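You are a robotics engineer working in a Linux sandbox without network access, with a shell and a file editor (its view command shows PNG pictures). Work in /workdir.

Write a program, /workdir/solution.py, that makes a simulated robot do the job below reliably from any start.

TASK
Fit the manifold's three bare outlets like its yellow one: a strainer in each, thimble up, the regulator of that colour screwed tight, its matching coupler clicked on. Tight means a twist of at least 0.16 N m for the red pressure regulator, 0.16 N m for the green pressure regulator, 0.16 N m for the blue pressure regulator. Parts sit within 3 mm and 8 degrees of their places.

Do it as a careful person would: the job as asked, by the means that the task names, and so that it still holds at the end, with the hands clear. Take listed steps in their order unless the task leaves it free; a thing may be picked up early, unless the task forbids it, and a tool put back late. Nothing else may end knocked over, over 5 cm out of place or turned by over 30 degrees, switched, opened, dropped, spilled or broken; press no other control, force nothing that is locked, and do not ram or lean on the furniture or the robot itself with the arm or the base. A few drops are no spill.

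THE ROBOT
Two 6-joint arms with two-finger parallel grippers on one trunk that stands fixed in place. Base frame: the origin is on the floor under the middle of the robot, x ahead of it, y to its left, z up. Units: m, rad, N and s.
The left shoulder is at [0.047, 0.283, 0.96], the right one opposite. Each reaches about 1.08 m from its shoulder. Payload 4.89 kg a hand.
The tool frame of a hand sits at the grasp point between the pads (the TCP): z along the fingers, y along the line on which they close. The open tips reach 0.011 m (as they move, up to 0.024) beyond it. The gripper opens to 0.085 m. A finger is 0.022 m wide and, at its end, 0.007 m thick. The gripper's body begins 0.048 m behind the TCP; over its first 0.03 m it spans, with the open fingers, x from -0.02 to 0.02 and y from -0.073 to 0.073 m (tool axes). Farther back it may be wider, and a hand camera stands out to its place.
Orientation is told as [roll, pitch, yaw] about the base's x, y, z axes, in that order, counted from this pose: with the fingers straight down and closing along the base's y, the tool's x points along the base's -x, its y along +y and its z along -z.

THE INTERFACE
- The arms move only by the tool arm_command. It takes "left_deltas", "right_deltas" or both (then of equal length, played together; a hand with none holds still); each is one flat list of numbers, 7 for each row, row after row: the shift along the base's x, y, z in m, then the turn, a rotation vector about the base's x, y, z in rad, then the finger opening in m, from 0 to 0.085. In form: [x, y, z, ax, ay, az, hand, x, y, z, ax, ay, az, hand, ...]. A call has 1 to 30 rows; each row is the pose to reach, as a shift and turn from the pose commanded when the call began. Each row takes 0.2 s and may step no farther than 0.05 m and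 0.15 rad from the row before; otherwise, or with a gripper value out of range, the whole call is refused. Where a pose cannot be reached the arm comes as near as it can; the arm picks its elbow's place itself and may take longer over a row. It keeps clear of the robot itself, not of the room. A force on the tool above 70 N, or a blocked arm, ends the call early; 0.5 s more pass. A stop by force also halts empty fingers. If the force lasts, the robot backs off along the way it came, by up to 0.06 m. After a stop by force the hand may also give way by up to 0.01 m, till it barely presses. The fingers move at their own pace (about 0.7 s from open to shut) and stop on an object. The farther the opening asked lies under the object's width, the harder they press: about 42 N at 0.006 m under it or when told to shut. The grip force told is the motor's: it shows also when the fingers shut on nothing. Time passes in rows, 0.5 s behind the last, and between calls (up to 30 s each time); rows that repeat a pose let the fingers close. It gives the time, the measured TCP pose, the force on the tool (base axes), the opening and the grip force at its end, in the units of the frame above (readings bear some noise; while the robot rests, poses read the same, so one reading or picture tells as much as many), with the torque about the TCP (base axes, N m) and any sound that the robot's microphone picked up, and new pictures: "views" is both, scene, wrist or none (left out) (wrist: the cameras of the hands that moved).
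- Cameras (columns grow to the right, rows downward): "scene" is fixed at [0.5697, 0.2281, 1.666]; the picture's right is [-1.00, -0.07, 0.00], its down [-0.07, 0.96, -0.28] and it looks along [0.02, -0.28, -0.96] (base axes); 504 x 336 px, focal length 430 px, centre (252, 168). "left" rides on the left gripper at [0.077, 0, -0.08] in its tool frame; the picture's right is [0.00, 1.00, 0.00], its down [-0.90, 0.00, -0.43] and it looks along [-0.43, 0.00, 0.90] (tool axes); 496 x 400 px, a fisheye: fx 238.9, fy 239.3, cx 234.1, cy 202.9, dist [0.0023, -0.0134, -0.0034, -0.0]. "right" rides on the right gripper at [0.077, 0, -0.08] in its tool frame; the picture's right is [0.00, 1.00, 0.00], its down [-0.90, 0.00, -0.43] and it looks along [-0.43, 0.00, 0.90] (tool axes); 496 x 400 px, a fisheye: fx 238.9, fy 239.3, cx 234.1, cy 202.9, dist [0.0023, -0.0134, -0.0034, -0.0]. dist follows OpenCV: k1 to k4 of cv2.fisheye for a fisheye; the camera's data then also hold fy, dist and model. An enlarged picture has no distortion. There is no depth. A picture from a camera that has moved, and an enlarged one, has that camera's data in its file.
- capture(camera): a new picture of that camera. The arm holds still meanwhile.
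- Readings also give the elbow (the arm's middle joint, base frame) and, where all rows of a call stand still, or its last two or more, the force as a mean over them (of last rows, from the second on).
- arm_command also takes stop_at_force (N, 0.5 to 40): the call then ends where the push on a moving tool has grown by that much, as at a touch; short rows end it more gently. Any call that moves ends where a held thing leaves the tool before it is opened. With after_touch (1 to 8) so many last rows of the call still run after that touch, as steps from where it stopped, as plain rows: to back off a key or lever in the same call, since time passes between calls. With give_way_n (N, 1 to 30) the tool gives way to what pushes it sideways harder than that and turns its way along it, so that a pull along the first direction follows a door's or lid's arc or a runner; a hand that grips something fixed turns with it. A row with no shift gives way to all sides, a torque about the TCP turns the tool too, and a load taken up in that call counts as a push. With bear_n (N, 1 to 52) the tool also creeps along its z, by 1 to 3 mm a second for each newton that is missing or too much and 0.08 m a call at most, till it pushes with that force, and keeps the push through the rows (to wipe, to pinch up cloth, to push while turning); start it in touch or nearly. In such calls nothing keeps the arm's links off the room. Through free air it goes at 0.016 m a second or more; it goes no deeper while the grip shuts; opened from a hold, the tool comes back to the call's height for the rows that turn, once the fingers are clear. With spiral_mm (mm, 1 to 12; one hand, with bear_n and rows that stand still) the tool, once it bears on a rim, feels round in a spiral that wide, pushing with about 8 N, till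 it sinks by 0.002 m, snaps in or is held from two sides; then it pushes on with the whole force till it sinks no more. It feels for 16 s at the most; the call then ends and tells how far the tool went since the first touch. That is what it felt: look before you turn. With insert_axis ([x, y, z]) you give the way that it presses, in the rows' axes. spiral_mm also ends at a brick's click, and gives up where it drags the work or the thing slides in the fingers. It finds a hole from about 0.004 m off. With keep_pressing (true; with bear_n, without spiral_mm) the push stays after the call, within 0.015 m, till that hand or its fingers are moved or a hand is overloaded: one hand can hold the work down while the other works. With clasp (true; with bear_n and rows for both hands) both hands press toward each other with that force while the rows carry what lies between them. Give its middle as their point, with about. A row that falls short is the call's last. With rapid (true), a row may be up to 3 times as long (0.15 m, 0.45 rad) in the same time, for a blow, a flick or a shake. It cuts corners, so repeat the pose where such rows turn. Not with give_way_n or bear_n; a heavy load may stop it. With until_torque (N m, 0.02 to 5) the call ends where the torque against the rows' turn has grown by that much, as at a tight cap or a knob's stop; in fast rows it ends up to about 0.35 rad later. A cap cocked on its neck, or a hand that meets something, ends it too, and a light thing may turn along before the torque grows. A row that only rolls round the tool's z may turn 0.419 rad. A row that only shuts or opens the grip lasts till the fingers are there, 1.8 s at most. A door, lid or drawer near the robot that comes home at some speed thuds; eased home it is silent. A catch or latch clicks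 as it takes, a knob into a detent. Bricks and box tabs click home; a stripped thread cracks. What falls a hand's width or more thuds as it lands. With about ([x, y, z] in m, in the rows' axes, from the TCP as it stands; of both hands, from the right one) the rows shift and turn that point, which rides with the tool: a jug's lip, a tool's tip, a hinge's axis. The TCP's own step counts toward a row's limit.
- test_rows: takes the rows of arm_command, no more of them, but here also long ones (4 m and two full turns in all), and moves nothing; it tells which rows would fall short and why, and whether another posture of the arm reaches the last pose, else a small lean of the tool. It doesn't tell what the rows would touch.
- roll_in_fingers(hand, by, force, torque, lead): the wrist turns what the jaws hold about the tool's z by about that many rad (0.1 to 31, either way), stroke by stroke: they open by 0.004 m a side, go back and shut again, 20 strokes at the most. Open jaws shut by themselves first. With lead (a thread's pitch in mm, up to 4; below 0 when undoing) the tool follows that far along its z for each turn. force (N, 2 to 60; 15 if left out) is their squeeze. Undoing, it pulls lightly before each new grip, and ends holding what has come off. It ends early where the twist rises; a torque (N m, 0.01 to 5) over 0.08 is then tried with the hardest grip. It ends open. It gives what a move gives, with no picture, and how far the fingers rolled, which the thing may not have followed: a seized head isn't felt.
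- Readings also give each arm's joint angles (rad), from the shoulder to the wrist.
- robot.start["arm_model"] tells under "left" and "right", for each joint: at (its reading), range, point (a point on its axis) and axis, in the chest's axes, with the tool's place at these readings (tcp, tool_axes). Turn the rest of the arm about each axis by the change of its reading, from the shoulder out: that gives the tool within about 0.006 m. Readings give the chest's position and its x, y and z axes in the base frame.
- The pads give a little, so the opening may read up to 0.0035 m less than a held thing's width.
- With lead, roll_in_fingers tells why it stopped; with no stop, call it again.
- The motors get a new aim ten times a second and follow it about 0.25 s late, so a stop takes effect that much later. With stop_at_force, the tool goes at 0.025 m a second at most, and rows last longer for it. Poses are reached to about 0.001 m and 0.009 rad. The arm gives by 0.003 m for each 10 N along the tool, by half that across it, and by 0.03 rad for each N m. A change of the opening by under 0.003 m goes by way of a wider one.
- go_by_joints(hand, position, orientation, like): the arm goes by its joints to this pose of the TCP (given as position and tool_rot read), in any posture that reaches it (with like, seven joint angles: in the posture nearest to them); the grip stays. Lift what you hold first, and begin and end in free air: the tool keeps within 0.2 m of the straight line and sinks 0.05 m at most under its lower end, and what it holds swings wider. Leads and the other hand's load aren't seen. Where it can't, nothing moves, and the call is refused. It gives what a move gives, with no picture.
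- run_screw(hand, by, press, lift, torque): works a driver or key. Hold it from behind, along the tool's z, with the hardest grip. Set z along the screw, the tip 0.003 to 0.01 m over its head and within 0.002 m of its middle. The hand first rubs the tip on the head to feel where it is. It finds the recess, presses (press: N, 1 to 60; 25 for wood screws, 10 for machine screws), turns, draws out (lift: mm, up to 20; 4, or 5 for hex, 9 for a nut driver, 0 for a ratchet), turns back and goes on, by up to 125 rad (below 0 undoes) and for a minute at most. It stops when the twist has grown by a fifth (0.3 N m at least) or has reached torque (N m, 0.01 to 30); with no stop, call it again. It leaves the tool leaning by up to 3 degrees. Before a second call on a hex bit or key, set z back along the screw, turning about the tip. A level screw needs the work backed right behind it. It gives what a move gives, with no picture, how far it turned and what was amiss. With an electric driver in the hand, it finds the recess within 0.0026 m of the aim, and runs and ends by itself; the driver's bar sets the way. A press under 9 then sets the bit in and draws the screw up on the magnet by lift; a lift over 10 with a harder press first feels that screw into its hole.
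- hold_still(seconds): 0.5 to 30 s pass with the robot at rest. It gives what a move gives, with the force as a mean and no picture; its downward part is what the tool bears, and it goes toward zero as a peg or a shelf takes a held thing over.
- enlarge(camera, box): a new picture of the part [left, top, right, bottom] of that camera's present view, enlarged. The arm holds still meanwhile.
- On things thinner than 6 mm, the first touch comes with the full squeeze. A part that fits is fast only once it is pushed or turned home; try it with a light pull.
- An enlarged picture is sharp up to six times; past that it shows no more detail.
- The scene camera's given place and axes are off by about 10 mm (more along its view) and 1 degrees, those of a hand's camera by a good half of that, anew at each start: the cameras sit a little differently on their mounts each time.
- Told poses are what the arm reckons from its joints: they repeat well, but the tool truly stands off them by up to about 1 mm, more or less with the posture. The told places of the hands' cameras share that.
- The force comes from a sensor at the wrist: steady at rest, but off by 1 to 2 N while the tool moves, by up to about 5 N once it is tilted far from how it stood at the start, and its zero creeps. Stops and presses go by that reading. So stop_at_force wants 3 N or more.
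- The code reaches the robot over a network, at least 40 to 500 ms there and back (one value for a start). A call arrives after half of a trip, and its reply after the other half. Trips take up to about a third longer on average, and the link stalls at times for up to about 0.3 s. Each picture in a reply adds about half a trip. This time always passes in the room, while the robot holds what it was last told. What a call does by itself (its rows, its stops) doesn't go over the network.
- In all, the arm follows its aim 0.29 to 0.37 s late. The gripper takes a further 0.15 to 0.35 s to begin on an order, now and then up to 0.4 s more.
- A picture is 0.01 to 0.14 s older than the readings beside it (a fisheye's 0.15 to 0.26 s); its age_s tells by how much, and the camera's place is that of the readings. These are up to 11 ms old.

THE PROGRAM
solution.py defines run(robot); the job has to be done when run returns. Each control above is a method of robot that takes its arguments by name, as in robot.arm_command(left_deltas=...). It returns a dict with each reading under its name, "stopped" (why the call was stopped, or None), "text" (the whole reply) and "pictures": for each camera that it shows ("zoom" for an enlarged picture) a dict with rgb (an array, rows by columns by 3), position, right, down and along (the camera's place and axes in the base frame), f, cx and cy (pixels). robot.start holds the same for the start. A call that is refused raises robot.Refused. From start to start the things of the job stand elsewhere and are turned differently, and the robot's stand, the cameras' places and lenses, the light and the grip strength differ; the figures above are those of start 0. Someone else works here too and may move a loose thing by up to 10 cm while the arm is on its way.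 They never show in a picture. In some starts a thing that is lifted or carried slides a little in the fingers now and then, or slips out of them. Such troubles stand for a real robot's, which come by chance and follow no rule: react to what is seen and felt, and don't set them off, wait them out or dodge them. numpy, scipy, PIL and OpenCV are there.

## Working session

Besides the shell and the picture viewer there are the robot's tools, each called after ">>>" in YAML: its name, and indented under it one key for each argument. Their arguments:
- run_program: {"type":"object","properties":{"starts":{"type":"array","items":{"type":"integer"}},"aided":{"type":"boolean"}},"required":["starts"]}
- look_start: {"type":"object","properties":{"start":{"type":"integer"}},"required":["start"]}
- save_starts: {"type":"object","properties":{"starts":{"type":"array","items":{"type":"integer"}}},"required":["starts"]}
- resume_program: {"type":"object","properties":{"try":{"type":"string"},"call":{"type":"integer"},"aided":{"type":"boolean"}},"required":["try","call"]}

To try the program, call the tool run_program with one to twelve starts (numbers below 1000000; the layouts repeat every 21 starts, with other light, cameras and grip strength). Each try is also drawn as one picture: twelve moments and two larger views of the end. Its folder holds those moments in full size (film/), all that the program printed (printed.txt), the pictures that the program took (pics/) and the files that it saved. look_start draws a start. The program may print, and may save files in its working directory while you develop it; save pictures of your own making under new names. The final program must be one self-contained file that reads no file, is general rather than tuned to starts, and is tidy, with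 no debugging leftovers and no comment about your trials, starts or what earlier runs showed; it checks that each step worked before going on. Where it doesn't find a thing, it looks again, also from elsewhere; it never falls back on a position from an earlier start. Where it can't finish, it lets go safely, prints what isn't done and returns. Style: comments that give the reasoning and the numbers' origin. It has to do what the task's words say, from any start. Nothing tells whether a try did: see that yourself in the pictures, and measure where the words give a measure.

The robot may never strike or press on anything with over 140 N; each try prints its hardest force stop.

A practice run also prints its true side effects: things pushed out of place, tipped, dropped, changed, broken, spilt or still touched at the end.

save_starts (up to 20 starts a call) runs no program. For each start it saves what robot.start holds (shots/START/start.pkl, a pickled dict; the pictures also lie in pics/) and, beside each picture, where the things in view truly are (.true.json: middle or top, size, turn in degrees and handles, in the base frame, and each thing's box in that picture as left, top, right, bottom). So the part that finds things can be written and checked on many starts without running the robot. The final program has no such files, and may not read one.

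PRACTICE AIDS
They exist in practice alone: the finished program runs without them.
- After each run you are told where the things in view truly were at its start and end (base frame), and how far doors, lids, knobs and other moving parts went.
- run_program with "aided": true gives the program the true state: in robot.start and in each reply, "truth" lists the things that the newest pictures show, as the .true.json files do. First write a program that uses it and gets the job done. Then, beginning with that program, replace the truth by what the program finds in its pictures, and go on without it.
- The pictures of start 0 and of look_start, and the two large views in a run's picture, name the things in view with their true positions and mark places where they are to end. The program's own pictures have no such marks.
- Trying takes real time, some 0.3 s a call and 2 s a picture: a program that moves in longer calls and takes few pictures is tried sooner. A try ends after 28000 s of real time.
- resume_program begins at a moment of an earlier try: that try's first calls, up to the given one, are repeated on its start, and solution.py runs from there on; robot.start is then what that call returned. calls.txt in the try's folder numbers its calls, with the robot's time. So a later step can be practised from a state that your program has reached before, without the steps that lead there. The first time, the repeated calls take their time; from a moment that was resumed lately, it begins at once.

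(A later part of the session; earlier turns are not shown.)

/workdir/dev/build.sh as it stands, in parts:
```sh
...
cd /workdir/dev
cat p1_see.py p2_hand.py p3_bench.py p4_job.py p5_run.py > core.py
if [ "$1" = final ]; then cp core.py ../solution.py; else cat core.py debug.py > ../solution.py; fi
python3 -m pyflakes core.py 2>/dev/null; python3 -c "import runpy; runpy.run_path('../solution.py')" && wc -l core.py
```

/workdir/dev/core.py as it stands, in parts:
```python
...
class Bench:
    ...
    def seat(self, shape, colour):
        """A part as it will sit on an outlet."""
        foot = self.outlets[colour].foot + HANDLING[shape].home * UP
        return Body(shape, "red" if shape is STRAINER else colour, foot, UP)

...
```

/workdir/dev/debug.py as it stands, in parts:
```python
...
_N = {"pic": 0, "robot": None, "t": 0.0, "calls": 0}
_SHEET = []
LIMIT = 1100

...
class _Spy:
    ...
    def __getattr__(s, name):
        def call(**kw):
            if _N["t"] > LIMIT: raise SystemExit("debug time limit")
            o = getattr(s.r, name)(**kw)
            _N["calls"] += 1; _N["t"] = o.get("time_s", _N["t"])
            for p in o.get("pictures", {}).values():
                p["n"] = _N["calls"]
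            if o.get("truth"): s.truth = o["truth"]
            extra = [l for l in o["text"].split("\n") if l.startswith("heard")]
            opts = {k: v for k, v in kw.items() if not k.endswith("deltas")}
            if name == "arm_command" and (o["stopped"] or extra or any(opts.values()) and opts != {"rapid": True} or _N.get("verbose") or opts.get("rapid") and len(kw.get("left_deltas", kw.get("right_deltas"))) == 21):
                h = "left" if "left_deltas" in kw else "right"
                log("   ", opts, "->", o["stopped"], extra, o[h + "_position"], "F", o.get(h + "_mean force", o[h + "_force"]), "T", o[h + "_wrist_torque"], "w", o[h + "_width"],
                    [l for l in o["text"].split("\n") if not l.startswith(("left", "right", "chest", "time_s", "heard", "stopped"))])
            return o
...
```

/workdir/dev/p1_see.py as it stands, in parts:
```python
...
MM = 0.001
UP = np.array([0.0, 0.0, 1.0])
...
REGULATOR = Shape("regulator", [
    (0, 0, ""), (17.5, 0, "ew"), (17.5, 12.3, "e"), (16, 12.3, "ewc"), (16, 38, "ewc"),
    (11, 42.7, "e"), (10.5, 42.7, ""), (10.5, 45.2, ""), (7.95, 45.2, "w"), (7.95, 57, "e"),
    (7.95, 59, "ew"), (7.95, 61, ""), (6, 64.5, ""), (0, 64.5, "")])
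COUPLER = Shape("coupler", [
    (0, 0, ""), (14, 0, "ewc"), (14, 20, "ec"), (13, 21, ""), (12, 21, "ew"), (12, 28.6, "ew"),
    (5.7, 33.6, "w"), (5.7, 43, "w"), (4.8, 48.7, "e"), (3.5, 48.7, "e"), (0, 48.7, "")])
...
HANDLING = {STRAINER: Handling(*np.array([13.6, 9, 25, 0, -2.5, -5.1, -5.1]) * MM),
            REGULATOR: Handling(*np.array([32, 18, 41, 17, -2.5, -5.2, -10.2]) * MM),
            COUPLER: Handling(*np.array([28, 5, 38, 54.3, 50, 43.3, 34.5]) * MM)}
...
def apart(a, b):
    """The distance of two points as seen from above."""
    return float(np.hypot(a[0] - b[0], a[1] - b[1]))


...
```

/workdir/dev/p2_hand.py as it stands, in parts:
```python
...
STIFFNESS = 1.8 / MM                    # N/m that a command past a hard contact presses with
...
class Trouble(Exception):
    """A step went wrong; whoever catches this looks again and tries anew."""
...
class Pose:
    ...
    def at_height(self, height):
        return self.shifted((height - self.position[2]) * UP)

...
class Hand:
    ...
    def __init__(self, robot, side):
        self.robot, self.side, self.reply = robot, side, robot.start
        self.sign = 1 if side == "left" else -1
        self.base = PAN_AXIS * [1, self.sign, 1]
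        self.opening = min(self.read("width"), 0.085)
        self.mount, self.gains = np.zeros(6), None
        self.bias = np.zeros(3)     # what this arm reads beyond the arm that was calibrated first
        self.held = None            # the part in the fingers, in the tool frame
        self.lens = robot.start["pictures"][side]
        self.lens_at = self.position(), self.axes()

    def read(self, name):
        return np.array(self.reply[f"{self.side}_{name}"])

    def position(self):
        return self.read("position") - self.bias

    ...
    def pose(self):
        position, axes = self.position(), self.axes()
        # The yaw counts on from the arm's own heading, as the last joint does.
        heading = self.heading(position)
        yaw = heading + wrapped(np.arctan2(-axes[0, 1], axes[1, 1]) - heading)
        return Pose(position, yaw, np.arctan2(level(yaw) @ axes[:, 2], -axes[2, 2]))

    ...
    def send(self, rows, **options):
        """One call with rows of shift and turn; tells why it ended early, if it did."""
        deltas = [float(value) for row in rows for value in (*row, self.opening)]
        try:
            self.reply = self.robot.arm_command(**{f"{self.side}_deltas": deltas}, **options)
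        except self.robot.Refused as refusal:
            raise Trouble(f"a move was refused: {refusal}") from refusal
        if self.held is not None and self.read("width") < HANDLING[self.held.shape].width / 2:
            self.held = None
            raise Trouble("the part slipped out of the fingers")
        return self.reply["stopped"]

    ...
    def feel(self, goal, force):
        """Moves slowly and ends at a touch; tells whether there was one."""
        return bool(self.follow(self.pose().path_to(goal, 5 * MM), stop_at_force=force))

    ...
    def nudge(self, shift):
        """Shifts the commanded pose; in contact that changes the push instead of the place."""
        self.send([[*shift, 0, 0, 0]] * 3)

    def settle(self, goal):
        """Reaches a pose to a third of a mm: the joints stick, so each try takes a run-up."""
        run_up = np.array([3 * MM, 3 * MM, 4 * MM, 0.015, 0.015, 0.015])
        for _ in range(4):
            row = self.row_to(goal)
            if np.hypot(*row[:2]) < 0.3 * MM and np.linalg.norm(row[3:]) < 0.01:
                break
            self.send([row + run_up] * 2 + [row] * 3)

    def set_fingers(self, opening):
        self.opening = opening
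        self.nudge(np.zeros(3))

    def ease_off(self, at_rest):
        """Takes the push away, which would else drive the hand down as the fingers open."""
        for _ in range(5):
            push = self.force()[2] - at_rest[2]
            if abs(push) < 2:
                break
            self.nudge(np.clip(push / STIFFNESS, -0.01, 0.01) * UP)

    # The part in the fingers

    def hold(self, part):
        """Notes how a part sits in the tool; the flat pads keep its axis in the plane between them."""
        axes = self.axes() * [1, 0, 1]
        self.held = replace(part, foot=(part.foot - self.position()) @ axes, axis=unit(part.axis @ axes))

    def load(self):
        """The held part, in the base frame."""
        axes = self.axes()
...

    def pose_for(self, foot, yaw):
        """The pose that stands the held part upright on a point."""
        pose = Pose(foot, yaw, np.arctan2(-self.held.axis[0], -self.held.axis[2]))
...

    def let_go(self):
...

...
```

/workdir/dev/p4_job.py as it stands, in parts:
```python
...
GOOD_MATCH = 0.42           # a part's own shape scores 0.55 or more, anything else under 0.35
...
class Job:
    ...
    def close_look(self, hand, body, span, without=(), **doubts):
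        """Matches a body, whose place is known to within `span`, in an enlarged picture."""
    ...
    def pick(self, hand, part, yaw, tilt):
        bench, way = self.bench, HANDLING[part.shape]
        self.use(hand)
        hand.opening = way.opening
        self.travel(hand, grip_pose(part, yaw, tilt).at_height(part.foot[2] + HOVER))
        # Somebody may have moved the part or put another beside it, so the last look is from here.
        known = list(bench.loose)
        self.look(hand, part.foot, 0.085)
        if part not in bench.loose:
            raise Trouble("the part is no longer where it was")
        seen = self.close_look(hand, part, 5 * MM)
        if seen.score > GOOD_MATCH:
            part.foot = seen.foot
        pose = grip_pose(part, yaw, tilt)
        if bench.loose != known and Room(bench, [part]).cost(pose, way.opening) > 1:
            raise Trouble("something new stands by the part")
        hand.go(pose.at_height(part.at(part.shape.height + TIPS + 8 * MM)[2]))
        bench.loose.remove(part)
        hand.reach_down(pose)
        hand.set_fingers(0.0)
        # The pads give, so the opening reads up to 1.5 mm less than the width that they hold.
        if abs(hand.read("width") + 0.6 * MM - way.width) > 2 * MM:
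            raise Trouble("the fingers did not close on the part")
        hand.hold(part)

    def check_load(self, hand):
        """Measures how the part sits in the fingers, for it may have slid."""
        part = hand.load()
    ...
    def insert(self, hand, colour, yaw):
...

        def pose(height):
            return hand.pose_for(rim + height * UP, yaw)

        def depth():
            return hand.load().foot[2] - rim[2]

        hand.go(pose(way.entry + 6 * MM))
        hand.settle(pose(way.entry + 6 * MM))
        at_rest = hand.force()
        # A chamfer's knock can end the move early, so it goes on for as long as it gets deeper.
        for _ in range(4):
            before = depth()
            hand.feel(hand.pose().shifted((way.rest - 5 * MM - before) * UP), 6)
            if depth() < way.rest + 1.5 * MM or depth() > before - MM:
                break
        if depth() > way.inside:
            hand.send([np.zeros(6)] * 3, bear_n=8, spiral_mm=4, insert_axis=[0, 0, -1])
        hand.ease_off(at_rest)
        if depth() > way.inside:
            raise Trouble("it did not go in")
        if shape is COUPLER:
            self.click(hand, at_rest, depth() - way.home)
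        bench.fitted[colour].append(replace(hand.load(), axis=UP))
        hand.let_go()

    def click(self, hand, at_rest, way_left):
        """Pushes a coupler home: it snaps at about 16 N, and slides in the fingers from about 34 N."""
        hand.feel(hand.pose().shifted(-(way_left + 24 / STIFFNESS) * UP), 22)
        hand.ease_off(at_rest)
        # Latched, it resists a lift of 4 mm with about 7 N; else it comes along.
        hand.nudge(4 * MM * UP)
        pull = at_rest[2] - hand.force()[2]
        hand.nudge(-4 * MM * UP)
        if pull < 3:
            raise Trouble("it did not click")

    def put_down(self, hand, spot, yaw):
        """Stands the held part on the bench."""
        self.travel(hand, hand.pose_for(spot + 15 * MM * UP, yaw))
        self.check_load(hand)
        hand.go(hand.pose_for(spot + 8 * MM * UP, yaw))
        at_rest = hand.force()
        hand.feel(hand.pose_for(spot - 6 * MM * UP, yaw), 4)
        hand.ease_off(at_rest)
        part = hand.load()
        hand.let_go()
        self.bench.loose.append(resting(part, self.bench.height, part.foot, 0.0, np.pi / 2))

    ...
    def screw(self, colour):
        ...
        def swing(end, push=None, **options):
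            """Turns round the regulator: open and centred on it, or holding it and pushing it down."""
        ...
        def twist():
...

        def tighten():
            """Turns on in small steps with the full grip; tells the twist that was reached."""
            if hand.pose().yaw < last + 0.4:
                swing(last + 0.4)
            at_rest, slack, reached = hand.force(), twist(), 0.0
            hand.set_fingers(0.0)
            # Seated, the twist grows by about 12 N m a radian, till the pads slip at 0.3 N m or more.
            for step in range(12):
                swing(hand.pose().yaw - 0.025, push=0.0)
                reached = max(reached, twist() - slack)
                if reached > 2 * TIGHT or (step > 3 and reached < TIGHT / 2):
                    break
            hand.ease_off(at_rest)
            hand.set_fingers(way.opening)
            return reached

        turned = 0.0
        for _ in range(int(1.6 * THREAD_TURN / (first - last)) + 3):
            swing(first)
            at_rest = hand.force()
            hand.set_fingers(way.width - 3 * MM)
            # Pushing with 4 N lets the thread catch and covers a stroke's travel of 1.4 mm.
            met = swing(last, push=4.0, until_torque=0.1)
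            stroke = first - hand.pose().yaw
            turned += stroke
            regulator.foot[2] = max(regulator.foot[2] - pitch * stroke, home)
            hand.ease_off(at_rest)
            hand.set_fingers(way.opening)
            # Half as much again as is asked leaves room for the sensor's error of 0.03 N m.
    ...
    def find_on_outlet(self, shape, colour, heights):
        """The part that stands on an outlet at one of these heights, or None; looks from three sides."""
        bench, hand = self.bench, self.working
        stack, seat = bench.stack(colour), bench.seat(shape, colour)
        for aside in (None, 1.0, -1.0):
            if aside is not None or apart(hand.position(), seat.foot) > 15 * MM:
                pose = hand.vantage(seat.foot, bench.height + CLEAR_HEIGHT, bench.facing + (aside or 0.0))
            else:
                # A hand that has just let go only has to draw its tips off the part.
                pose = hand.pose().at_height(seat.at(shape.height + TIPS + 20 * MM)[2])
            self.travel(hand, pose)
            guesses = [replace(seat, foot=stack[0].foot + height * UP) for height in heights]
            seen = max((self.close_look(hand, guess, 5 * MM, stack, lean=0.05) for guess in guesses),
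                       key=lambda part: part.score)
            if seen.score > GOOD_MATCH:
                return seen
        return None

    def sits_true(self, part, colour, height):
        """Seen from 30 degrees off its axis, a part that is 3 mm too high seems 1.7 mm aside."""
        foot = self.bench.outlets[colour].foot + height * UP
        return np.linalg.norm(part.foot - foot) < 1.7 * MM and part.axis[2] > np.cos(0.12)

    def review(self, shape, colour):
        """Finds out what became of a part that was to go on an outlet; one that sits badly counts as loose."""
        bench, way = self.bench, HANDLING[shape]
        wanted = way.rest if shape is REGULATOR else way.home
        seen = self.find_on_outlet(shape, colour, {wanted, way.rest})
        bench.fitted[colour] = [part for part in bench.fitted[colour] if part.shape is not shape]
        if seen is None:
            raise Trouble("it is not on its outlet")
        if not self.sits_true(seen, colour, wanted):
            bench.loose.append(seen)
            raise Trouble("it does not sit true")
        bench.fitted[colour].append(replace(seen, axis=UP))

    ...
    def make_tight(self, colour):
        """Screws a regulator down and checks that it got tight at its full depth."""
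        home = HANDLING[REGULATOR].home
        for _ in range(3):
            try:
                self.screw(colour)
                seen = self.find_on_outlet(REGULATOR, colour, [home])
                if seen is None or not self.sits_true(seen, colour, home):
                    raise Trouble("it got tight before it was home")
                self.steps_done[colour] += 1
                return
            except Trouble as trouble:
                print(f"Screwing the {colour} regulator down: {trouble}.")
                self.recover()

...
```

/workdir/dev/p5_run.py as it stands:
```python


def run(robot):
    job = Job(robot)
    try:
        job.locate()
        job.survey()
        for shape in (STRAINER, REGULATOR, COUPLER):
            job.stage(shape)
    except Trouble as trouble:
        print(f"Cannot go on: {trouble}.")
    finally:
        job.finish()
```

```bash
cd /workdir; cat > dev/ed.py <<'E'
def sub(p, old, new):
    s=open(p).read()
    assert s.count(old)==1, (p, s.count(old), old[:70])
    open(p,'w').write(s.replace(old,new))
def between(p, a, b, new):
    s=open(p).read()
    assert s.count(a)==1, (p, s.count(a), a[:70])
    i=s.index(a); j=s.index(b,i+1) if b else len(s)
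    open(p,'w').write(s[:i]+new+s[j:])
P1,P2,P3,P4,P5,D=['/workdir/dev/'+n for n in ('p1_see.py','p2_hand.py','p3_bench.py','p4_job.py','p5_run.py','debug.py')]
E
cd dev; python3 - <<'E'
from ed import *
between(P2,'    def ease_off(self, at_rest):','    # The part in the fingers','')
sub(P2,'''        self.held = None            # the part in the fingers, in the tool frame
''','''        self.held = None            # the part in the fingers, in the tool frame
        self.snapped = False        # whether a snap was heard since the part was gripped
''')
sub(P2,'''        if self.held is not None and self.read("width") <''','''        self.snapped |= "heard: snap" in self.reply["text"]
        if self.held is not None and self.read("width") <''')
sub(P2,'''        """Moves slowly and ends at a touch; tells whether there was one."""''','''        """Moves slowly and ends at a touch, whose push the robot then takes away; tells if there was one."""''')
sub(P2,'''np.hypot(*row[:2]) < 0.3 * MM and''','''np.hypot(*row[:2]) < 0.4 * MM and''')
sub(P2,'Reaches a pose to a third of a mm: the joints stick, so each try takes a run-up.','Reaches a pose to 0.4 mm: the joints stick, so each try takes a run-up.')
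sub(P4,'''        hand.hold(part)

    def check_load''','''        hand.hold(part)
        hand.snapped = False

    def check_load''')
sub(P4,'''        hand.settle(pose(way.entry + 6 * MM))
        at_rest = hand.force()
''','''        hand.settle(pose(way.entry + 6 * MM))
''')
between(P4,'''        hand.ease_off(at_rest)
        if depth() > way.inside:
            raise''','    def put_down','''        if depth() > way.inside:
            raise Trouble("it did not go in")
        if shape is COUPLER:
            self.click(hand, pose(way.home))
        bench.fitted[colour].append(replace(hand.load(), axis=UP))
        hand.let_go()

    def click(self, hand, home):
        """Pushes a coupler home: it snaps at about 16 N, and slides in the fingers from about 34 N."""
        for force in (22, 30):
            goal = hand.pose().at_height(home.position[2] - (force + 2) / STIFFNESS)
            if not hand.feel(goal, force):
                # Most of the push has to go before the fingers open; a pull of 12 N would unlatch it.
                hand.nudge(0.8 * (hand.position() - goal.position) * UP)
            if hand.snapped:
                return
        raise Trouble("it did not click")

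''')
sub(P4,'''        at_rest = hand.force()
        hand.feel(hand.pose_for(spot - 6 * MM * UP, yaw), 4)
        hand.ease_off(at_rest)
''','''        hand.feel(hand.pose_for(spot - 6 * MM * UP, yaw), 4)
''')
between(P4,'        def tighten():','        turned = 0.0','''        def tighten():
            """Turns on in small steps with the full grip; tells the twist that was reached."""
            if hand.pose().yaw < last + 0.5:
                swing(last + 0.5)
            slack, reached = twist(), 0.0
            hand.set_fingers(0.0)
            # Over the last 0.45 rad the seal's drag grows to 0.29 N m.  Then the nut bottoms,
            # and a step adds 0.3 N m at the most.
            for step in range(20):
                swing(hand.pose().yaw - 0.025, push=0.0)
                reached = max(reached, twist() - slack)
                if reached > 0.35 or (step > 3 and reached < 0.07):
                    break
            hand.set_fingers(way.opening)
            return reached

''')
sub(P4,'''            swing(first)
            at_rest = hand.force()
''','''            swing(first)
''')
sub(P4,'''            hand.ease_off(at_rest)
            hand.set_fingers(way.opening)
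            # Half''','''            hand.set_fingers(way.opening)
            # Half''')
sub(P4,'''            seen = max((self.close_look(hand, guess, 5 * MM, stack, lean=0.05) for guess in guesses),
                       key=lambda part: part.score)
            if seen.score > GOOD_MATCH:
                return seen
''','''            seen = [self.close_look(hand, guess, 5 * MM, stack, lean=0.05) for guess in guesses]
            if seen := [part for part in seen if part.score > GOOD_MATCH]:
                # The camera looks from 25 degrees aside, so taken at a wrong height a part seems off the axis.
                return min(seen, key=lambda part: apart(part.foot, seat.foot))
''')
between(P4,'    def sits_true','    def review','''    def sits_true(self, part, colour, height):
        """Whether a part is in its place, a little more closely than the 3 mm and 8 degrees asked."""
        foot = self.bench.outlets[colour].foot + height * UP
        return np.linalg.norm(part.foot - foot) < 2.5 * MM and part.axis[2] > np.cos(np.radians(7))

''')
sub(P4,'''        home = HANDLING[REGULATOR].home
        for _ in range(3):''','''        way = HANDLING[REGULATOR]
        for _ in range(3):''')
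sub(P4,'''[home])
                if seen is None or not self.sits_true(seen, colour, home):''','''[way.home, way.rest])
                if seen is None or not self.sits_true(seen, colour, way.home):''')
sub(D,'LIMIT = 1100','LIMIT = 1700')
sub(D,'''            extra = [l''','''            if name == "arm_command" and not kw.get("stop_at_force") and not kw.get("until_torque"): _N["T"] = o[("left" if "left_deltas" in kw else "right") + "_wrist_torque"][2]
            extra = [l''')
between(D,'''            if name == "arm_command" and (o["stopped"]''','''                h = "left"''','''            if name == "arm_command" and opts.keys() == {"rapid"} and len(kw.get("left_deltas", kw.get("right_deltas"))) == 21:
                print("%.2f" % _N["T"], end=" ")
            elif name == "arm_command" and (o["stopped"] or extra or opts.keys() - {"rapid", "until_torque"} or _N.get("verbose")):
''')
E
./build.sh; grep -n "ease_off\|at_rest" core.py
```

```text
1432 core.py
```

>>> run_program:
  starts: [3,4,7,12,18,10]

```text
start 3: the program ran to its end; ended at 374 s after 243 calls; force stops 0; side effects: none; picture: runs/021_start3/film.png
truly, at the start (base frame, m): thimble strainer middle [0.698, -0.187, 0.731], turned -93.0 degrees; thimble strainer middle [0.638, 0.118, 0.731], turned 112.0 degrees; thimble strainer middle [0.656, -0.214, 0.731], turned -130.0 degrees; red pressure regulator middle [0.605, -0.145, 0.752], turned -133.0 degrees; red hose coupler middle [0.763, 0.241, 0.744], turned 130.0 degrees; green pressure regulator middle [0.586, -0.028, 0.752], turned -71.0 degrees; green hose coupler middle [0.585, -0.232, 0.744], turned -35.0 degrees; blue pressure regulator middle [0.764, -0.09, 0.752], turned -12.0 degrees; blue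 hose coupler middle [0.679, -0.064, 0.744], turned -50.0 degrees; sealed battery No. 1 middle [0.88, 0.05, 0.77], turned -86.0 degrees
truly, at the end (base frame, m): thimble strainer middle [0.698, -0.187, 0.731], turned -93.0 degrees; thimble strainer middle [0.725, -0.024, 0.793], turned 76.0 degrees; thimble strainer middle [0.725, -0.168, 0.793], turned -134.0 degrees; red pressure regulator middle [0.725, -0.024, 0.809], turned 180.0 degrees; red hose coupler middle [0.725, -0.024, 0.846], turned 125.0 degrees; green pressure regulator middle [0.586, -0.028, 0.752], turned -71.0 degrees; green hose coupler middle [0.585, -0.232, 0.744], turned -35.0 degrees; blue pressure regulator middle [0.725, -0.168, 0.809], turned -11.0 degrees; blue hose coupler middle [0.725, -0.168, 0.846], turned -51.0 degrees
 #219]    close pic 219 red coupler [725.6 -25.9 822.3] ax s0.73 c0.82 d[-0.3 -0.2 -0. ]
[ 336.8 #220]    close pic 220 red coupler [723.  -25.2 831.1] ax[-0.04  0.    1.  ] s0.41 c0.81 d[-3.   0.5  0. ]
[ 336.8 #220] === FIT blue coupler [679.7 -66.2 720.8] ax s0.55 -> blue left cost 1.0 tilt 0.10 yaws 0.03 -0.05
[ 336.8 #220] == pick ['left', 'blue coupler [679.7 -66.2 720.8] ax s0.55', np.float64(0.025720636073232384), 0.1]
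[ 339.8 #222] look left gr(587,-30); gc(585,-234); bc(680,-66); rs(698,-189)
[ 339.8 #223]    close pic 223 blue coupler [679.2 -65.8 720.8] ax s0.82 c0.92 d[-0.5  0.4  0. ]
[ 344.8 #225]     {'stop_at_force': 6} -> None [] [0.6751, -0.0633, 0.751] F [-0.07, 0.14, 0.53] T [-0.08, 0.02, 0.0] w 0.0385 []
[ 346.8 #226]    held [ 0.2908  0.     30.9307] [-0.1008  0.     -0.9949] w 0.0277 40.8
[ 346.8 #226] == insert ['left', 'blue', np.float64(-0.053732477885224394)]
[ 349.5 #227] == check_load ['left']
[ 349.5 #228]    check_load pic 228 blue coupler [ 725.6 -169.9  871.4] ax s0.78 c0.91 d[0.2 0.1 0. ]
[ 349.5 #228]    held [ 0.1163  0.     30.9315] [-0.0917  0.     -0.9958] w 0.0277
[ 349.5 #229]    close pic 229 blue regulator [ 725.8 -169.6  777. ] ax s0.80 c0.95 d[-0.3  0.  -0.6]
[ 358.2 #234]    settled [-0.7611  0.2758 -0.7895  0.1108  2.1546 -4.7325]
[ 360.0 #235]     {'stop_at_force': 6} -> stopped in row 6 (left hand): the force on the tool changed by as much as was asked; the commanded pose now lies on the row's line, as far along as the tool got [] [0.7218, -0.1676, 0.8611] F [-0.5, 0.0, -4.7] T [-0.07, -0.04, 0.0] w 0.0277 []
[ 360.0 #235] == click ['left', Pose(position=array([ 0.7231, -0.1695,  0.8531]), yaw=np.float64(-0.053732477885224394), tilt=np.float64(0.09184253926538903))]
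[ 362.1 #236]     {'stop_at_force': 22} -> None ['heard: snap'] [0.7222, -0.1677, 0.8502] F [-3.76, 2.95, 12.43] T [0.05, 0.01, 0.01] w 0.0274 []
[ 363.4 #237]     {} -> None [] [0.7223, -0.1676, 0.8502] F [-1.36, 0.6, 0.36] T [-0.02, -0.09, 0.0] w 0.0274 []
[ 363.4 #237]    let go at blue coupler [ 726.4 -169.6  820. ] ax s0.78 F [-1.36  0.6   0.36]
[ 365.2 #238] == review ['coupler', 'blue']
[ 367.1 #240]    close pic 240 blue coupler [ 726.  -169.7  822.3] ax s0.70 c0.82 d[0.3 0.1 0. ]
[ 367.1 #241]    close pic 241 blue coupler [ 722.8 -169.   831.1] ax[-0.04  0.    1.  ] s0.44 c0.80 d[-2.9  0.8  0. ]
[ 367.1 #241] == recover []
Not done on the green outlet: strainer, regulator, tightening, coupler.
[ 373.8 #243] end, real seconds 328 cpu 15

start 4: the program ran to its end; ended at 519 s after 328 calls; force stops 0; side effects: none; picture: runs/021_start4/film.png
truly, at the start (base frame, m): thimble strainer middle [0.61, -0.23, 0.731], turned -133.0 degrees; thimble strainer middle [0.633, 0.01, 0.731], turned -9.0 degrees; thimble strainer middle [0.663, -0.073, 0.731], turned 75.0 degrees; red pressure regulator middle [0.688, -0.309, 0.752], turned 24.0 degrees; red hose coupler middle [0.71, 0.237, 0.744], turned 51.0 degrees; green pressure regulator middle [0.671, 0.307, 0.752], turned 29.0 degrees; green hose coupler middle [0.762, -0.068, 0.744], turned -13.0 degrees; blue pressure regulator middle [0.592, 0.15, 0.752], turned 68.0 degrees; blue hose coupler middle [0.592, -0.077, 0.744], turned -5.0 degrees; sealed battery No. 2 middle [0.86, -0.13, 0.77], turned -93.0 degrees
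truly, at the end (base frame, m): thimble strainer middle [0.725, -0.168, 0.793], turned -134.0 degrees; thimble strainer middle [0.725, -0.024, 0.793], turned -39.0 degrees; thimble strainer middle [0.725, -0.096, 0.793], turned 76.0 degrees; red pressure regulator middle [0.725, -0.024, 0.809], turned -27.0 degrees; red hose coupler middle [0.725, -0.024, 0.846], turned 44.0 degrees; green pressure regulator middle [0.725, -0.096, 0.809], turned 27.0 degrees; green hose coupler middle [0.725, -0.096, 0.846], turned -9.0 degrees; blue pressure regulator middle [0.725, -0.168, 0.809], turned 41.0 degrees; blue hose coupler middle [0.725, -0.168, 0.846], turned 0.0 degrees
1 F [-6.12  3.63 18.31]
[ 481.3 #303] == review ['coupler', 'red']
[ 483.2 #305]    close pic 305 red coupler [724.5 -24.2 822.4] ax s0.71 c0.82 d[-0.2 -0.3 -0. ]
[ 483.2 #306]    close pic 306 red coupler [722.  -24.  831.2] ax[-0.04 -0.    1.  ] s0.42 c0.81 d[-2.7 -0.1  0. ]
[ 483.2 #306] === FIT green coupler [761.4 -67.9 720.9] ax s0.48 -> green left cost 3.6 tilt -0.10 yaws -0.06 0.02
[ 483.2 #306] == pick ['left', 'green coupler [761.4 -67.9 720.9] ax s0.48', np.float64(-0.060256389365675456), -0.1]
[ 486.5 #308] look left gc(761,-68)
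[ 486.5 #309]    close pic 309 green coupler [761.4 -68.2 720.9] ax s0.48 c0.63 d[ 0.  -0.4 -0. ]
[ 491.6 #311]     {'stop_at_force': 6} -> None [] [0.7649, -0.0681, 0.7511] F [0.71, -0.2, 0.27] T [0.05, 0.08, 0.0] w 0.0379 []
[ 493.3 #312]    held [-0.2738  0.     30.2037] [ 0.0998  0.     -0.995 ] w 0.0276 34.9
[ 493.3 #312] == insert ['left', 'green', np.float64(0.0198745538711943)]
[ 495.9 #313] == check_load ['left']
[ 495.9 #314]    check_load pic 314 green coupler [724.9 -95.9 872.2] ax s0.75 c0.94 d[ 0.3  0.2 -0.2]
[ 495.9 #314]    held [-0.6044  0.     30.3801] [ 0.1061  0.     -0.9944] w 0.0276
[ 495.9 #315]    close pic 315 green regulator [724.4 -95.9 777. ] ax s0.83 c0.95 d[ 0.1 -0.  -0.7]
[ 504.6 #320]    settled [ 0.675   0.1069 -0.3073 -1.9047 -3.7473 -4.9096]
[ 506.4 #321]     {'stop_at_force': 6} -> stopped in row 6 (left hand): the force on the tool changed by as much as was asked; the commanded pose now lies on the row's line, as far along as the tool got [] [0.728, -0.096, 0.862] F [0.3, 0.4, -4.9] T [-0.05, 0.0, 0.02] w 0.0276 []
[ 506.4 #321] == click ['left', Pose(position=array([ 0.727 , -0.0958,  0.8527]), yaw=np.float64(0.0198745538711943), tilt=np.float64(-0.10629639365883738))]
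[ 508.4 #322]     {'stop_at_force': 22} -> stopped in row 7 (left hand): the force on the tool changed by as much as was asked; the commanded pose now lies on the row's line, as far along as the tool got ['heard: snap'] [0.7281, -0.0961, 0.8522] F [-4.88, 2.73, 16.29] T [-0.01, -0.03, 0.05] w 0.0276 []
[ 508.4 #322]    let go at green coupler [724.7 -96.3 821.8] ax s0.75 F [-4.88  2.73 16.29]
[ 510.1 #323] == review ['coupler', 'green']
[ 512.0 #325]    close pic 325 green coupler [724.6 -96.2 822.4] ax s0.65 c0.80 d[-0.1 -0.3 -0. ]
[ 512.0 #326]    close pic 326 green coupler [722.5 -96.2 831.2] ax[-0.03  0.    1.  ] s0.42 c0.78 d[-2.1 -0.3  0. ]
[ 512.0 #326] == recover []
[ 519.2 #328] end, real seconds 434 cpu 15

start 7: the program ran to its end; ended at 415 s after 270 calls; force stops 0; side effects: none; picture: runs/021_start7/film.png
truly, at the start (base frame, m): thimble strainer middle [0.662, -0.159, 0.731], turned -32.0 degrees; thimble strainer middle [0.732, -0.275, 0.731], turned 99.0 degrees; thimble strainer middle [0.761, -0.043, 0.731], turned 38.0 degrees; red pressure regulator middle [0.79, -0.153, 0.752], turned -15.0 degrees; red hose coupler middle [0.731, 0.006, 0.744], turned 26.0 degrees; green pressure regulator middle [0.659, 0.241, 0.752], turned 140.0 degrees; green hose coupler middle [0.757, 0.122, 0.744], turned 130.0 degrees; blue pressure regulator middle [0.866, -0.013, 0.752], turned -27.0 degrees; blue hose coupler middle [0.712, -0.098, 0.744], turned -80.0 degrees
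truly, at the end (base frame, m): thimble strainer middle [0.824, -0.046, 0.793], turned -37.0 degrees; thimble strainer middle [0.825, -0.118, 0.793], turned 143.0 degrees; thimble strainer middle [0.825, 0.026, 0.793], turned 13.0 degrees; red pressure regulator middle [0.825, 0.026, 0.809], turned -78.0 degrees; red hose coupler middle [0.825, 0.026, 0.846], turned 23.0 degrees; green pressure regulator middle [0.825, -0.046, 0.809], turned 138.0 degrees; green hose coupler middle [0.825, -0.046, 0.846], turned 115.0 degrees; blue pressure regulator middle [0.866, -0.013, 0.752], turned -27.0 degrees; blue hose coupler middle [0.712, -0.098, 0.744], turned -80.0 degrees
49]    close pic 249 red coupler [824.7  25.3 821.7] ax[0.02 0.   1.  ] s0.69 c0.83 d[ 0.1 -0.   0. ]
[ 383.0 #250]    close pic 250 red coupler [822.   25.1 830.5] ax[-0.04  0.    1.  ] s0.45 c0.82 d[-2.6 -0.2  0. ]
[ 383.0 #250] === FIT green coupler [756.3 120.7 720.2] ax s0.78 -> green right cost 0.7 tilt 0.00 yaws 0.25 0.04
[ 383.0 #250] == pick ['right', 'green coupler [756.3 120.7 720.2] ax s0.78', np.float64(0.24769820717628865), 0.0]
[ 386.1 #252] look right bc(711,-98); br(865,-15); gc(756,121)
[ 386.1 #253]    close pic 253 green coupler [756.  121.1 720.2] ax s0.77 c0.91 d[-0.4  0.3  0. ]
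[ 391.1 #255]     {'stop_at_force': 6} -> None [] [0.7556, 0.1209, 0.7498] F [-0.12, 0.31, -0.25] T [-0.03, -0.02, 0.02] w 0.038 []
[ 392.8 #256]    held [-0.4667  0.     29.5672] [ 0.  0. -1.] w 0.0281 23.1
[ 392.8 #256] == insert ['right', 'green', np.float64(0.036138197323829724)]
[ 396.6 #257] == check_load ['right']
[ 396.6 #258]    check_load pic 258 green coupler [825.2 -46.6 871.5] ax s0.74 c0.94 d[ 0.5  0.5 -0.2]
[ 396.6 #258]    held [-1.0224  0.     29.8019] [ 0.0032  0.     -1.    ] w 0.0281
[ 396.6 #259]    close pic 259 green regulator [824.4 -46.5 776.5] ax s0.78 c0.95 d[ 0.1  0.1 -0.6]
[ 400.0 #261]    settled [ 0.2357  0.2468  0.2371  0.1985 -5.8227  4.1382]
[ 401.9 #262]     {'stop_at_force': 6} -> stopped in row 6 (right hand): the force on the tool changed by as much as was asked; the commanded pose now lies on the row's line, as far along as the tool got [] [0.8239, -0.047, 0.8604] F [-0.2, 0.2, -4.3] T [-0.01, -0.09, 0.03] w 0.0281 []
[ 401.9 #262] == click ['right', Pose(position=array([ 0.8234, -0.0466,  0.8515]), yaw=np.float64(0.036138197323829724), tilt=np.float64(-0.0031739275036319486))]
[ 404.0 #263]     {'stop_at_force': 22} -> None ['heard: snap'] [0.8247, -0.0468, 0.8483] F [-3.32, -1.53, 12.69] T [-0.04, -0.05, 0.04] w 0.0276 []
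[ 405.3 #264]     {} -> None [] [0.8247, -0.0469, 0.8483] F [1.42, 1.47, 1.17] T [0.04, -0.2, 0.04] w 0.0276 []
[ 405.3 #264]    let go at green coupler [825.6 -46.8 818.5] ax s0.74 F [1.42 1.47 1.17]
[ 407.0 #265] == review ['coupler', 'green']
[ 408.9 #267]    close pic 267 green coupler [824.3 -46.7 821.7] ax[0.02 0.   1.  ] s0.67 c0.83 d[-0.1 -0.   0. ]
[ 408.9 #268]    close pic 268 green coupler [821.6 -46.6 830.5] ax[-0.03 -0.    1.  ] s0.46 c0.81 d[-2.8  0.   0. ]
[ 408.9 #268] == recover []
Not done on the blue outlet: regulator, tightening, coupler.
[ 415.4 #270] end, real seconds 362 cpu 15

start 12: the program ran to its end; ended at 530 s after 320 calls; force stops 0; side effects: none; picture: runs/021_start12/film.png
truly, at the start (base frame, m): thimble strainer middle [0.628, 0.321, 0.731], turned 12.0 degrees; thimble strainer middle [0.472, 0.464, 0.731], turned 23.0 degrees; thimble strainer middle [0.51, 0.427, 0.731], turned 124.0 degrees; red pressure regulator middle [0.52, 0.517, 0.752], turned 128.0 degrees; red hose coupler middle [0.598, 0.385, 0.744], turned -100.0 degrees; green pressure regulator middle [0.355, 0.704, 0.752], turned 51.0 degrees; green hose coupler middle [0.777, 0.362, 0.744], turned -19.0 degrees; blue pressure regulator middle [0.719, 0.533, 0.752], turned 110.0 degrees; blue hose coupler middle [0.734, 0.41, 0.744], turned 53.0 degrees; sealed battery No. 1 middle [0.658, 0.728, 0.77], turned -41.0 degrees
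truly, at the end (base frame, m): thimble strainer middle [0.702, 0.465, 0.793], turned 1.0 degrees; thimble strainer middle [0.6, 0.567, 0.793], turned 2.0 degrees; thimble strainer middle [0.651, 0.516, 0.793], turned 120.0 degrees; red pressure regulator middle [0.6, 0.566, 0.809], turned 166.0 degrees; red hose coupler middle [0.6, 0.566, 0.846], turned -105.0 degrees; green pressure regulator middle [0.651, 0.515, 0.809], turned 48.0 degrees; green hose coupler middle [0.651, 0.516, 0.846], turned -66.0 degrees; blue pressure regulator middle [0.702, 0.465, 0.809], turned 74.0 degrees; blue hose coupler middle [0.702, 0.465, 0.846], turned 0.0 degrees; top tool cabinet drawer middle [0.645, -0.645, 0.852], slid to 0.0 (shut 0.0, open 0.375)
truly, parts that move: top tool cabinet drawer slides from 0 (shut) to 375 (open) mm: 0 at the start, 0 to 0 on the way, 0 at the end
ax s0.79 F [-0.7 -0.4 -0.3]
[ 489.7 #295] == review ['coupler', 'green']
[ 491.7 #297]    close pic 297 green coupler [650.3 515.1 821.7] ax s0.67 c0.82 d[ 0.1 -0.2  0. ]
[ 491.7 #298]    close pic 298 green coupler [648.5 513.6 830.5] ax[-0.02 -0.04  1.  ] s0.37 c0.81 d[-1.7 -1.7  0. ]
[ 491.7 #298] === FIT blue coupler [733.4 410.6 720.2] ax s0.69 -> blue left cost 1.5 tilt 0.10 yaws 1.75 0.80
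[ 491.7 #298] == pick ['left', 'blue coupler [733.4 410.6 720.2] ax s0.69', np.float64(1.746290899064626), 0.1]
[ 496.2 #300] look left bc(733,411)
[ 496.2 #301]    close pic 301 blue coupler [733.5 409.5 720.2] ax s0.73 c0.90 d[ 0.1 -1.1  0. ]
[ 501.8 #303]     {'stop_at_force': 6} -> None [] [0.734, 0.4073, 0.7501] F [0.2, -0.14, -0.13] T [0.02, 0.02, 0.0] w 0.0383 []
[ 503.8 #304]    held [ 0.7387  0.     29.9711] [-0.0998  0.     -0.995 ] w 0.0273 39.1
[ 503.8 #304] == insert ['left', 'blue', np.float64(0.799239149811961)]
[ 507.6 #305] == check_load ['left']
[ 507.6 #306]    check_load pic 306 blue coupler [701.8 464.4 871.3] ax[-0.02 -0.    1.  ] s0.72 c0.92 d[ 0.2  0.2 -0.1]
[ 507.6 #306]    held [ 0.4898  0.     30.0718] [-0.0821  0.     -0.9966] w 0.0273
[ 507.6 #307]    close pic 307 blue regulator [701.2 464.1 775.7] ax s0.79 c0.96 d[ 0.2 -0.3 -1.3]
[ 517.1 #312]    settled [-0.1552 -0.6123  0.1156 -2.0213  1.9587 -3.7608]
[ 519.0 #313]     {'stop_at_force': 6} -> stopped in row 6 (left hand): the force on the tool changed by as much as was asked; the commanded pose now lies on the row's line, as far along as the tool got [] [0.6999, 0.4627, 0.8607] F [-0.2, -0.2, -4.6] T [-0.05, -0.05, -0.01] w 0.0273 []
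[ 519.0 #313] == click ['left', Pose(position=array([0.6998, 0.4627, 0.8517]), yaw=np.float64(0.799239149811961), tilt=np.float64(0.0821854208839664))]
[ 520.9 #314]     {'stop_at_force': 22} -> stopped in row 6 (left hand): the force on the tool changed by as much as was asked; the commanded pose now lies on the row's line, as far along as the tool got ['heard: snap'] [0.7, 0.4625, 0.8514] F [-2.1, -0.5, 0.4] T [0.05, -0.14, -0.01] w 0.0273 []
[ 520.9 #314]    let go at blue coupler [701.5 464.1 821.4] ax s0.72 F [-2.1 -0.5  0.4]
[ 522.8 #315] == review ['coupler', 'blue']
[ 524.8 #317]    close pic 317 blue coupler [701.1 464.1 821.7] ax s0.71 c0.83 d[-0.1 -0.4 -0. ]
[ 524.8 #318]    close pic 318 blue coupler [698.9 462.3 830.5] ax[-0.03 -0.04  1.  ] s0.39 c0.81 d[-2.3 -2.2  0. ]
[ 524.8 #318] == recover []
[ 530.2 #320] end, real seconds 439 cpu 11

start 18: the program ran to its end; ended at 613 s after 337 calls; force stops 0; side effects: none; picture: runs/021_start18/film.png
truly, at the start (base frame, m): thimble strainer middle [0.417, 0.135, 0.731], turned -54.0 degrees; thimble strainer middle [0.598, -0.225, 0.731], turned -156.0 degrees; thimble strainer middle [0.531, -0.068, 0.731], turned -86.0 degrees; red pressure regulator middle [0.501, -0.238, 0.752], turned -22.0 degrees; red hose coupler middle [0.542, 0.198, 0.744], turned -26.0 degrees; green pressure regulator middle [0.506, -0.132, 0.752], turned 51.0 degrees; green hose coupler middle [0.54, -0.009, 0.744], turned 87.0 degrees; blue pressure regulator middle [0.642, 0.121, 0.752], turned -100.0 degrees; blue hose coupler middle [0.493, 0.115, 0.744], turned -63.0 degrees; sealed battery No. 2 middle [0.71, -0.08, 0.77], turned -93.0 degrees; measuring jug middle [0.78, -0.23, 0.792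], turned 70.0 degrees; sealed battery No. 1 middle [0.73, 0.1, 0.77], turned -86.0 degrees; red array lead middle [0.69, 0.507, 0.723]; tape measure middle [0.85, 0.1, 0.753], turned -60.0 degrees; sponge middle [0.86, -0.06, 0.736]
truly, at the end (base frame, m): thimble strainer middle [0.574, 0.026, 0.793], turned -87.0 degrees; thimble strainer middle [0.575, -0.118, 0.793], turned -160.0 degrees; thimble strainer middle [0.575, -0.046, 0.793], turned -73.0 degrees; red pressure regulator middle [0.575, 0.026, 0.809], turned -69.0 degrees; red hose coupler middle [0.575, 0.026, 0.846], turned -4.0 degrees; green pressure regulator middle [0.575, -0.046, 0.809], turned 52.0 degrees; green hose coupler middle [0.575, -0.046, 0.846], turned 85.0 degrees; blue pressure regulator middle [0.575, -0.118, 0.809], turned -83.0 degrees; blue hose coupler middle [0.575, -0.118, 0.846], turned -56.0 degrees
r [576.7  26.3 819.3] ax s0.79 F [1.57 1.   1.83]
[ 571.2 #312] == review ['coupler', 'red']
[ 573.3 #314]    close pic 314 red coupler [575.4  25.9 822.6] ax s0.70 c0.81 d[-0.  -0.2 -0. ]
[ 573.3 #315]    close pic 315 red coupler [572.9  26.5 831.4] ax[-0.04 -0.01  1.  ] s0.38 c0.80 d[-2.5  0.3  0. ]
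[ 573.3 #315] === FIT green coupler [540.8  -9.2 721.1] ax s0.70 -> green left cost 3.6 tilt 0.10 yaws 0.00 -0.02
[ 573.3 #315] == pick ['left', 'green coupler [540.8  -9.2 721.1] ax s0.70', np.float64(0.0006003138950645415), 0.1]
[ 577.2 #317] look left gc(541,-9)
[ 577.2 #318]    close pic 318 green coupler [540.8  -9.6 721.1] ax s0.80 c0.95 d[ 0.1 -0.4  0. ]
[ 583.2 #320]     {'stop_at_force': 6} -> None [] [0.5377, -0.0099, 0.7506] F [-0.03, -1.03, 0.08] T [0.14, -0.04, 0.02] w 0.038 []
[ 585.2 #321]    held [ 0.6895  0.     30.5709] [-0.0998  0.     -0.995 ] w 0.0281 26.1
[ 585.2 #321] == insert ['left', 'green', np.float64(-0.02098293113832983)]
[ 587.9 #322] == check_load ['left']
[ 587.9 #323]    check_load pic 323 green coupler [575.6 -46.6 871.8] ax[-0.01 -0.02  1.  ] s0.76 c0.95 d[-0.1 -1.   0.6]
[ 587.9 #323]    held [ 0.7117  0.     29.9719] [-0.0905  0.     -0.9959] w 0.0281
[ 587.9 #324]    close pic 324 green regulator [575.3 -46.3 777.5] ax s0.79 c0.96 d[ 0.  -0.1 -0.4]
[ 596.0 #328]    settled [-0.3273  0.2071 -0.7736 -0.1124 -5.6241 -1.9829]
[ 598.0 #329]     {'stop_at_force': 6} -> stopped in row 6 (left hand): the force on the tool changed by as much as was asked; the commanded pose now lies on the row's line, as far along as the tool got [] [0.573, -0.0462, 0.8617] F [0.3, -0.6, -4.6] T [0.09, 0.0, 0.02] w 0.0281 []
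[ 598.0 #329] == click ['left', Pose(position=array([ 0.5732, -0.0463,  0.8525]), yaw=np.float64(-0.02098293113832983), tilt=np.float64(0.09062519735655065))]
[ 600.2 #330]     {'stop_at_force': 22} -> None ['heard: snap'] [0.5735, -0.0462, 0.8489] F [-4.06, 3.24, 16.4] T [0.16, 0.0, 0.08] w 0.0281 []
[ 601.7 #331]     {} -> None [] [0.5734, -0.0462, 0.8489] F [1.66, 0.65, 1.52] T [0.13, -0.17, 0.07] w 0.0281 []
[ 601.7 #331]    let go at green coupler [576.  -45.8 819.8] ax s0.76 F [1.66 0.65 1.52]
[ 603.6 #332] == review ['coupler', 'green']
[ 605.7 #334]    close pic 334 green coupler [575.1 -46.3 822.6] ax s0.67 c0.83 d[-0.1 -0.5  0. ]
[ 605.7 #335]    close pic 335 green coupler [572.3 -46.  831.4] ax[-0.04 -0.01  1.  ] s0.40 c0.82 d[-2.9 -0.2  0. ]
[ 605.7 #335] == recover []
[ 613.0 #337] end, real seconds 494 cpu 16

start 10: the program ran to its end; ended at 615 s after 320 calls; force stops 0; side effects: none; picture: runs/021_start10/film.png
truly, at the start (base frame, m): thimble strainer middle [0.783, 0.125, 0.731], turned 35.0 degrees; thimble strainer middle [0.855, -0.303, 0.731], turned -49.0 degrees; thimble strainer middle [0.819, -0.224, 0.731], turned -107.0 degrees; red pressure regulator middle [0.693, -0.21, 0.752], turned -20.0 degrees; red hose coupler middle [0.723, -0.094, 0.744], turned -43.0 degrees; green pressure regulator middle [0.81, 0.208, 0.752], turned -126.0 degrees; green hose coupler middle [0.619, -0.236, 0.744], turned 51.0 degrees; blue pressure regulator middle [0.824, -0.098, 0.752], turned 47.0 degrees; blue hose coupler middle [0.629, 0.01, 0.744], turned -34.0 degrees; measuring jug middle [0.98, -0.33, 0.792], turned 70.0 degrees; sealed battery No. 2 middle [0.91, -0.18, 0.77], turned -93.0 degrees
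truly, at the end (base frame, m): thimble strainer middle [0.775, -0.075, 0.793], turned 0.0 degrees; thimble strainer middle [0.775, -0.218, 0.793], turned -65.0 degrees; thimble strainer middle [0.775, -0.146, 0.793], turned -100.0 degrees; red pressure regulator middle [0.775, -0.074, 0.809], turned 27.0 degrees; red hose coupler middle [0.775, -0.074, 0.846], turned -49.0 degrees; green pressure regulator middle [0.775, -0.146, 0.809], turned -127.0 degrees; green hose coupler middle [0.775, -0.146, 0.846], turned 56.0 degrees; blue pressure regulator middle [0.775, -0.218, 0.809], turned 47.0 degrees; blue hose coupler middle [0.775, -0.218, 0.846], turned -33.0 degrees
[-6.46 -1.86 17.67]
[ 568.3 #295] == review ['coupler', 'green']
[ 570.6 #297]    close pic 297 green coupler [ 775.1 -146.4  822.9] ax s0.72 c0.81 d[ 0.3 -0.3  0. ]
[ 570.6 #298]    close pic 298 green coupler [ 772.7 -146.1  831.7] ax[-0.03 -0.01  1.  ] s0.41 c0.80 d[-2.2  0.1  0. ]
[ 570.6 #298] === FIT red coupler [723.2 -93.9 721.4] ax s0.84 -> red right cost 1.3 tilt 0.20 yaws 0.14 0.02
[ 570.6 #298] == pick ['right', 'red coupler [723.2 -93.9 721.4] ax s0.84', np.float64(0.14463366581027248), 0.2]
[ 574.8 #300] look right rc(723,-94)
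[ 574.8 #301]    close pic 301 red coupler [723.5 -94.  721.4] ax s0.87 c0.96 d[ 0.4 -0.1  0. ]
[ 581.4 #303]     {'stop_at_force': 6} -> None [] [0.7191, -0.0944, 0.7519] F [-0.62, 0.34, 0.43] T [-0.07, -0.09, -0.02] w 0.0385 []
[ 583.6 #304]    held [ 1.7061  0.     30.6614] [-0.2026  0.     -0.9793] w 0.0275 41.7
[ 583.6 #304] == insert ['right', 'red', np.float64(0.02095600330520142)]
[ 586.5 #305] == check_load ['right']
[ 586.5 #306]    check_load pic 306 red coupler [774.7 -74.9 872.9] ax s0.63 c0.92 d[ 0.4 -0.7  0. ]
[ 586.5 #306]    held [ 1.2923  0.     30.7033] [-0.1988  0.     -0.98  ] w 0.0275
[ 586.5 #307]    close pic 307 red regulator [774.8 -74.3 777.9] ax s0.75 c0.94 d[-0.3  0.  -0.3]
[ 597.8 #312]    settled [ 0.3626  0.577   0.4749 -6.7642 -5.3123  2.5818]
[ 600.0 #313]     {'stop_at_force': 6} -> stopped in row 6 (right hand): the force on the tool changed by as much as was asked; the commanded pose now lies on the row's line, as far along as the tool got [] [0.7705, -0.0741, 0.8621] F [-0.4, 0.9, -3.5] T [-0.04, -0.14, -0.01] w 0.0275 []
[ 600.0 #313] == click ['right', Pose(position=array([ 0.77  , -0.0744,  0.8533]), yaw=np.float64(0.02095600330520142), tilt=np.float64(0.20018301390184348))]
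[ 602.2 #314]     {'stop_at_force': 22} -> stopped in row 7 (right hand): the force on the tool changed by as much as was asked; the commanded pose now lies on the row's line, as far along as the tool got ['heard: snap'] [0.7707, -0.074, 0.853] F [-6.61, -1.66, 16.35] T [-0.03, -0.14, 0.0] w 0.0275 []
[ 602.2 #314]    let go at red coupler [775.9 -74.  822.7] ax s0.63 F [-6.61 -1.66 16.35]
[ 604.3 #315] == review ['coupler', 'red']
[ 607.0 #317]    close pic 317 red coupler [774.9 -74.3 822.9] ax s0.71 c0.85 d[-0.1 -0.1 -0. ]
[ 607.0 #318]    close pic 318 red coupler [771.2 -74.7 831.7] ax[-0.04  0.02  1.  ] s0.45 c0.83 d[-3.9 -0.5  0. ]
[ 607.0 #318] == recover []
[ 615.0 #320] end, real seconds 491 cpu 15
```

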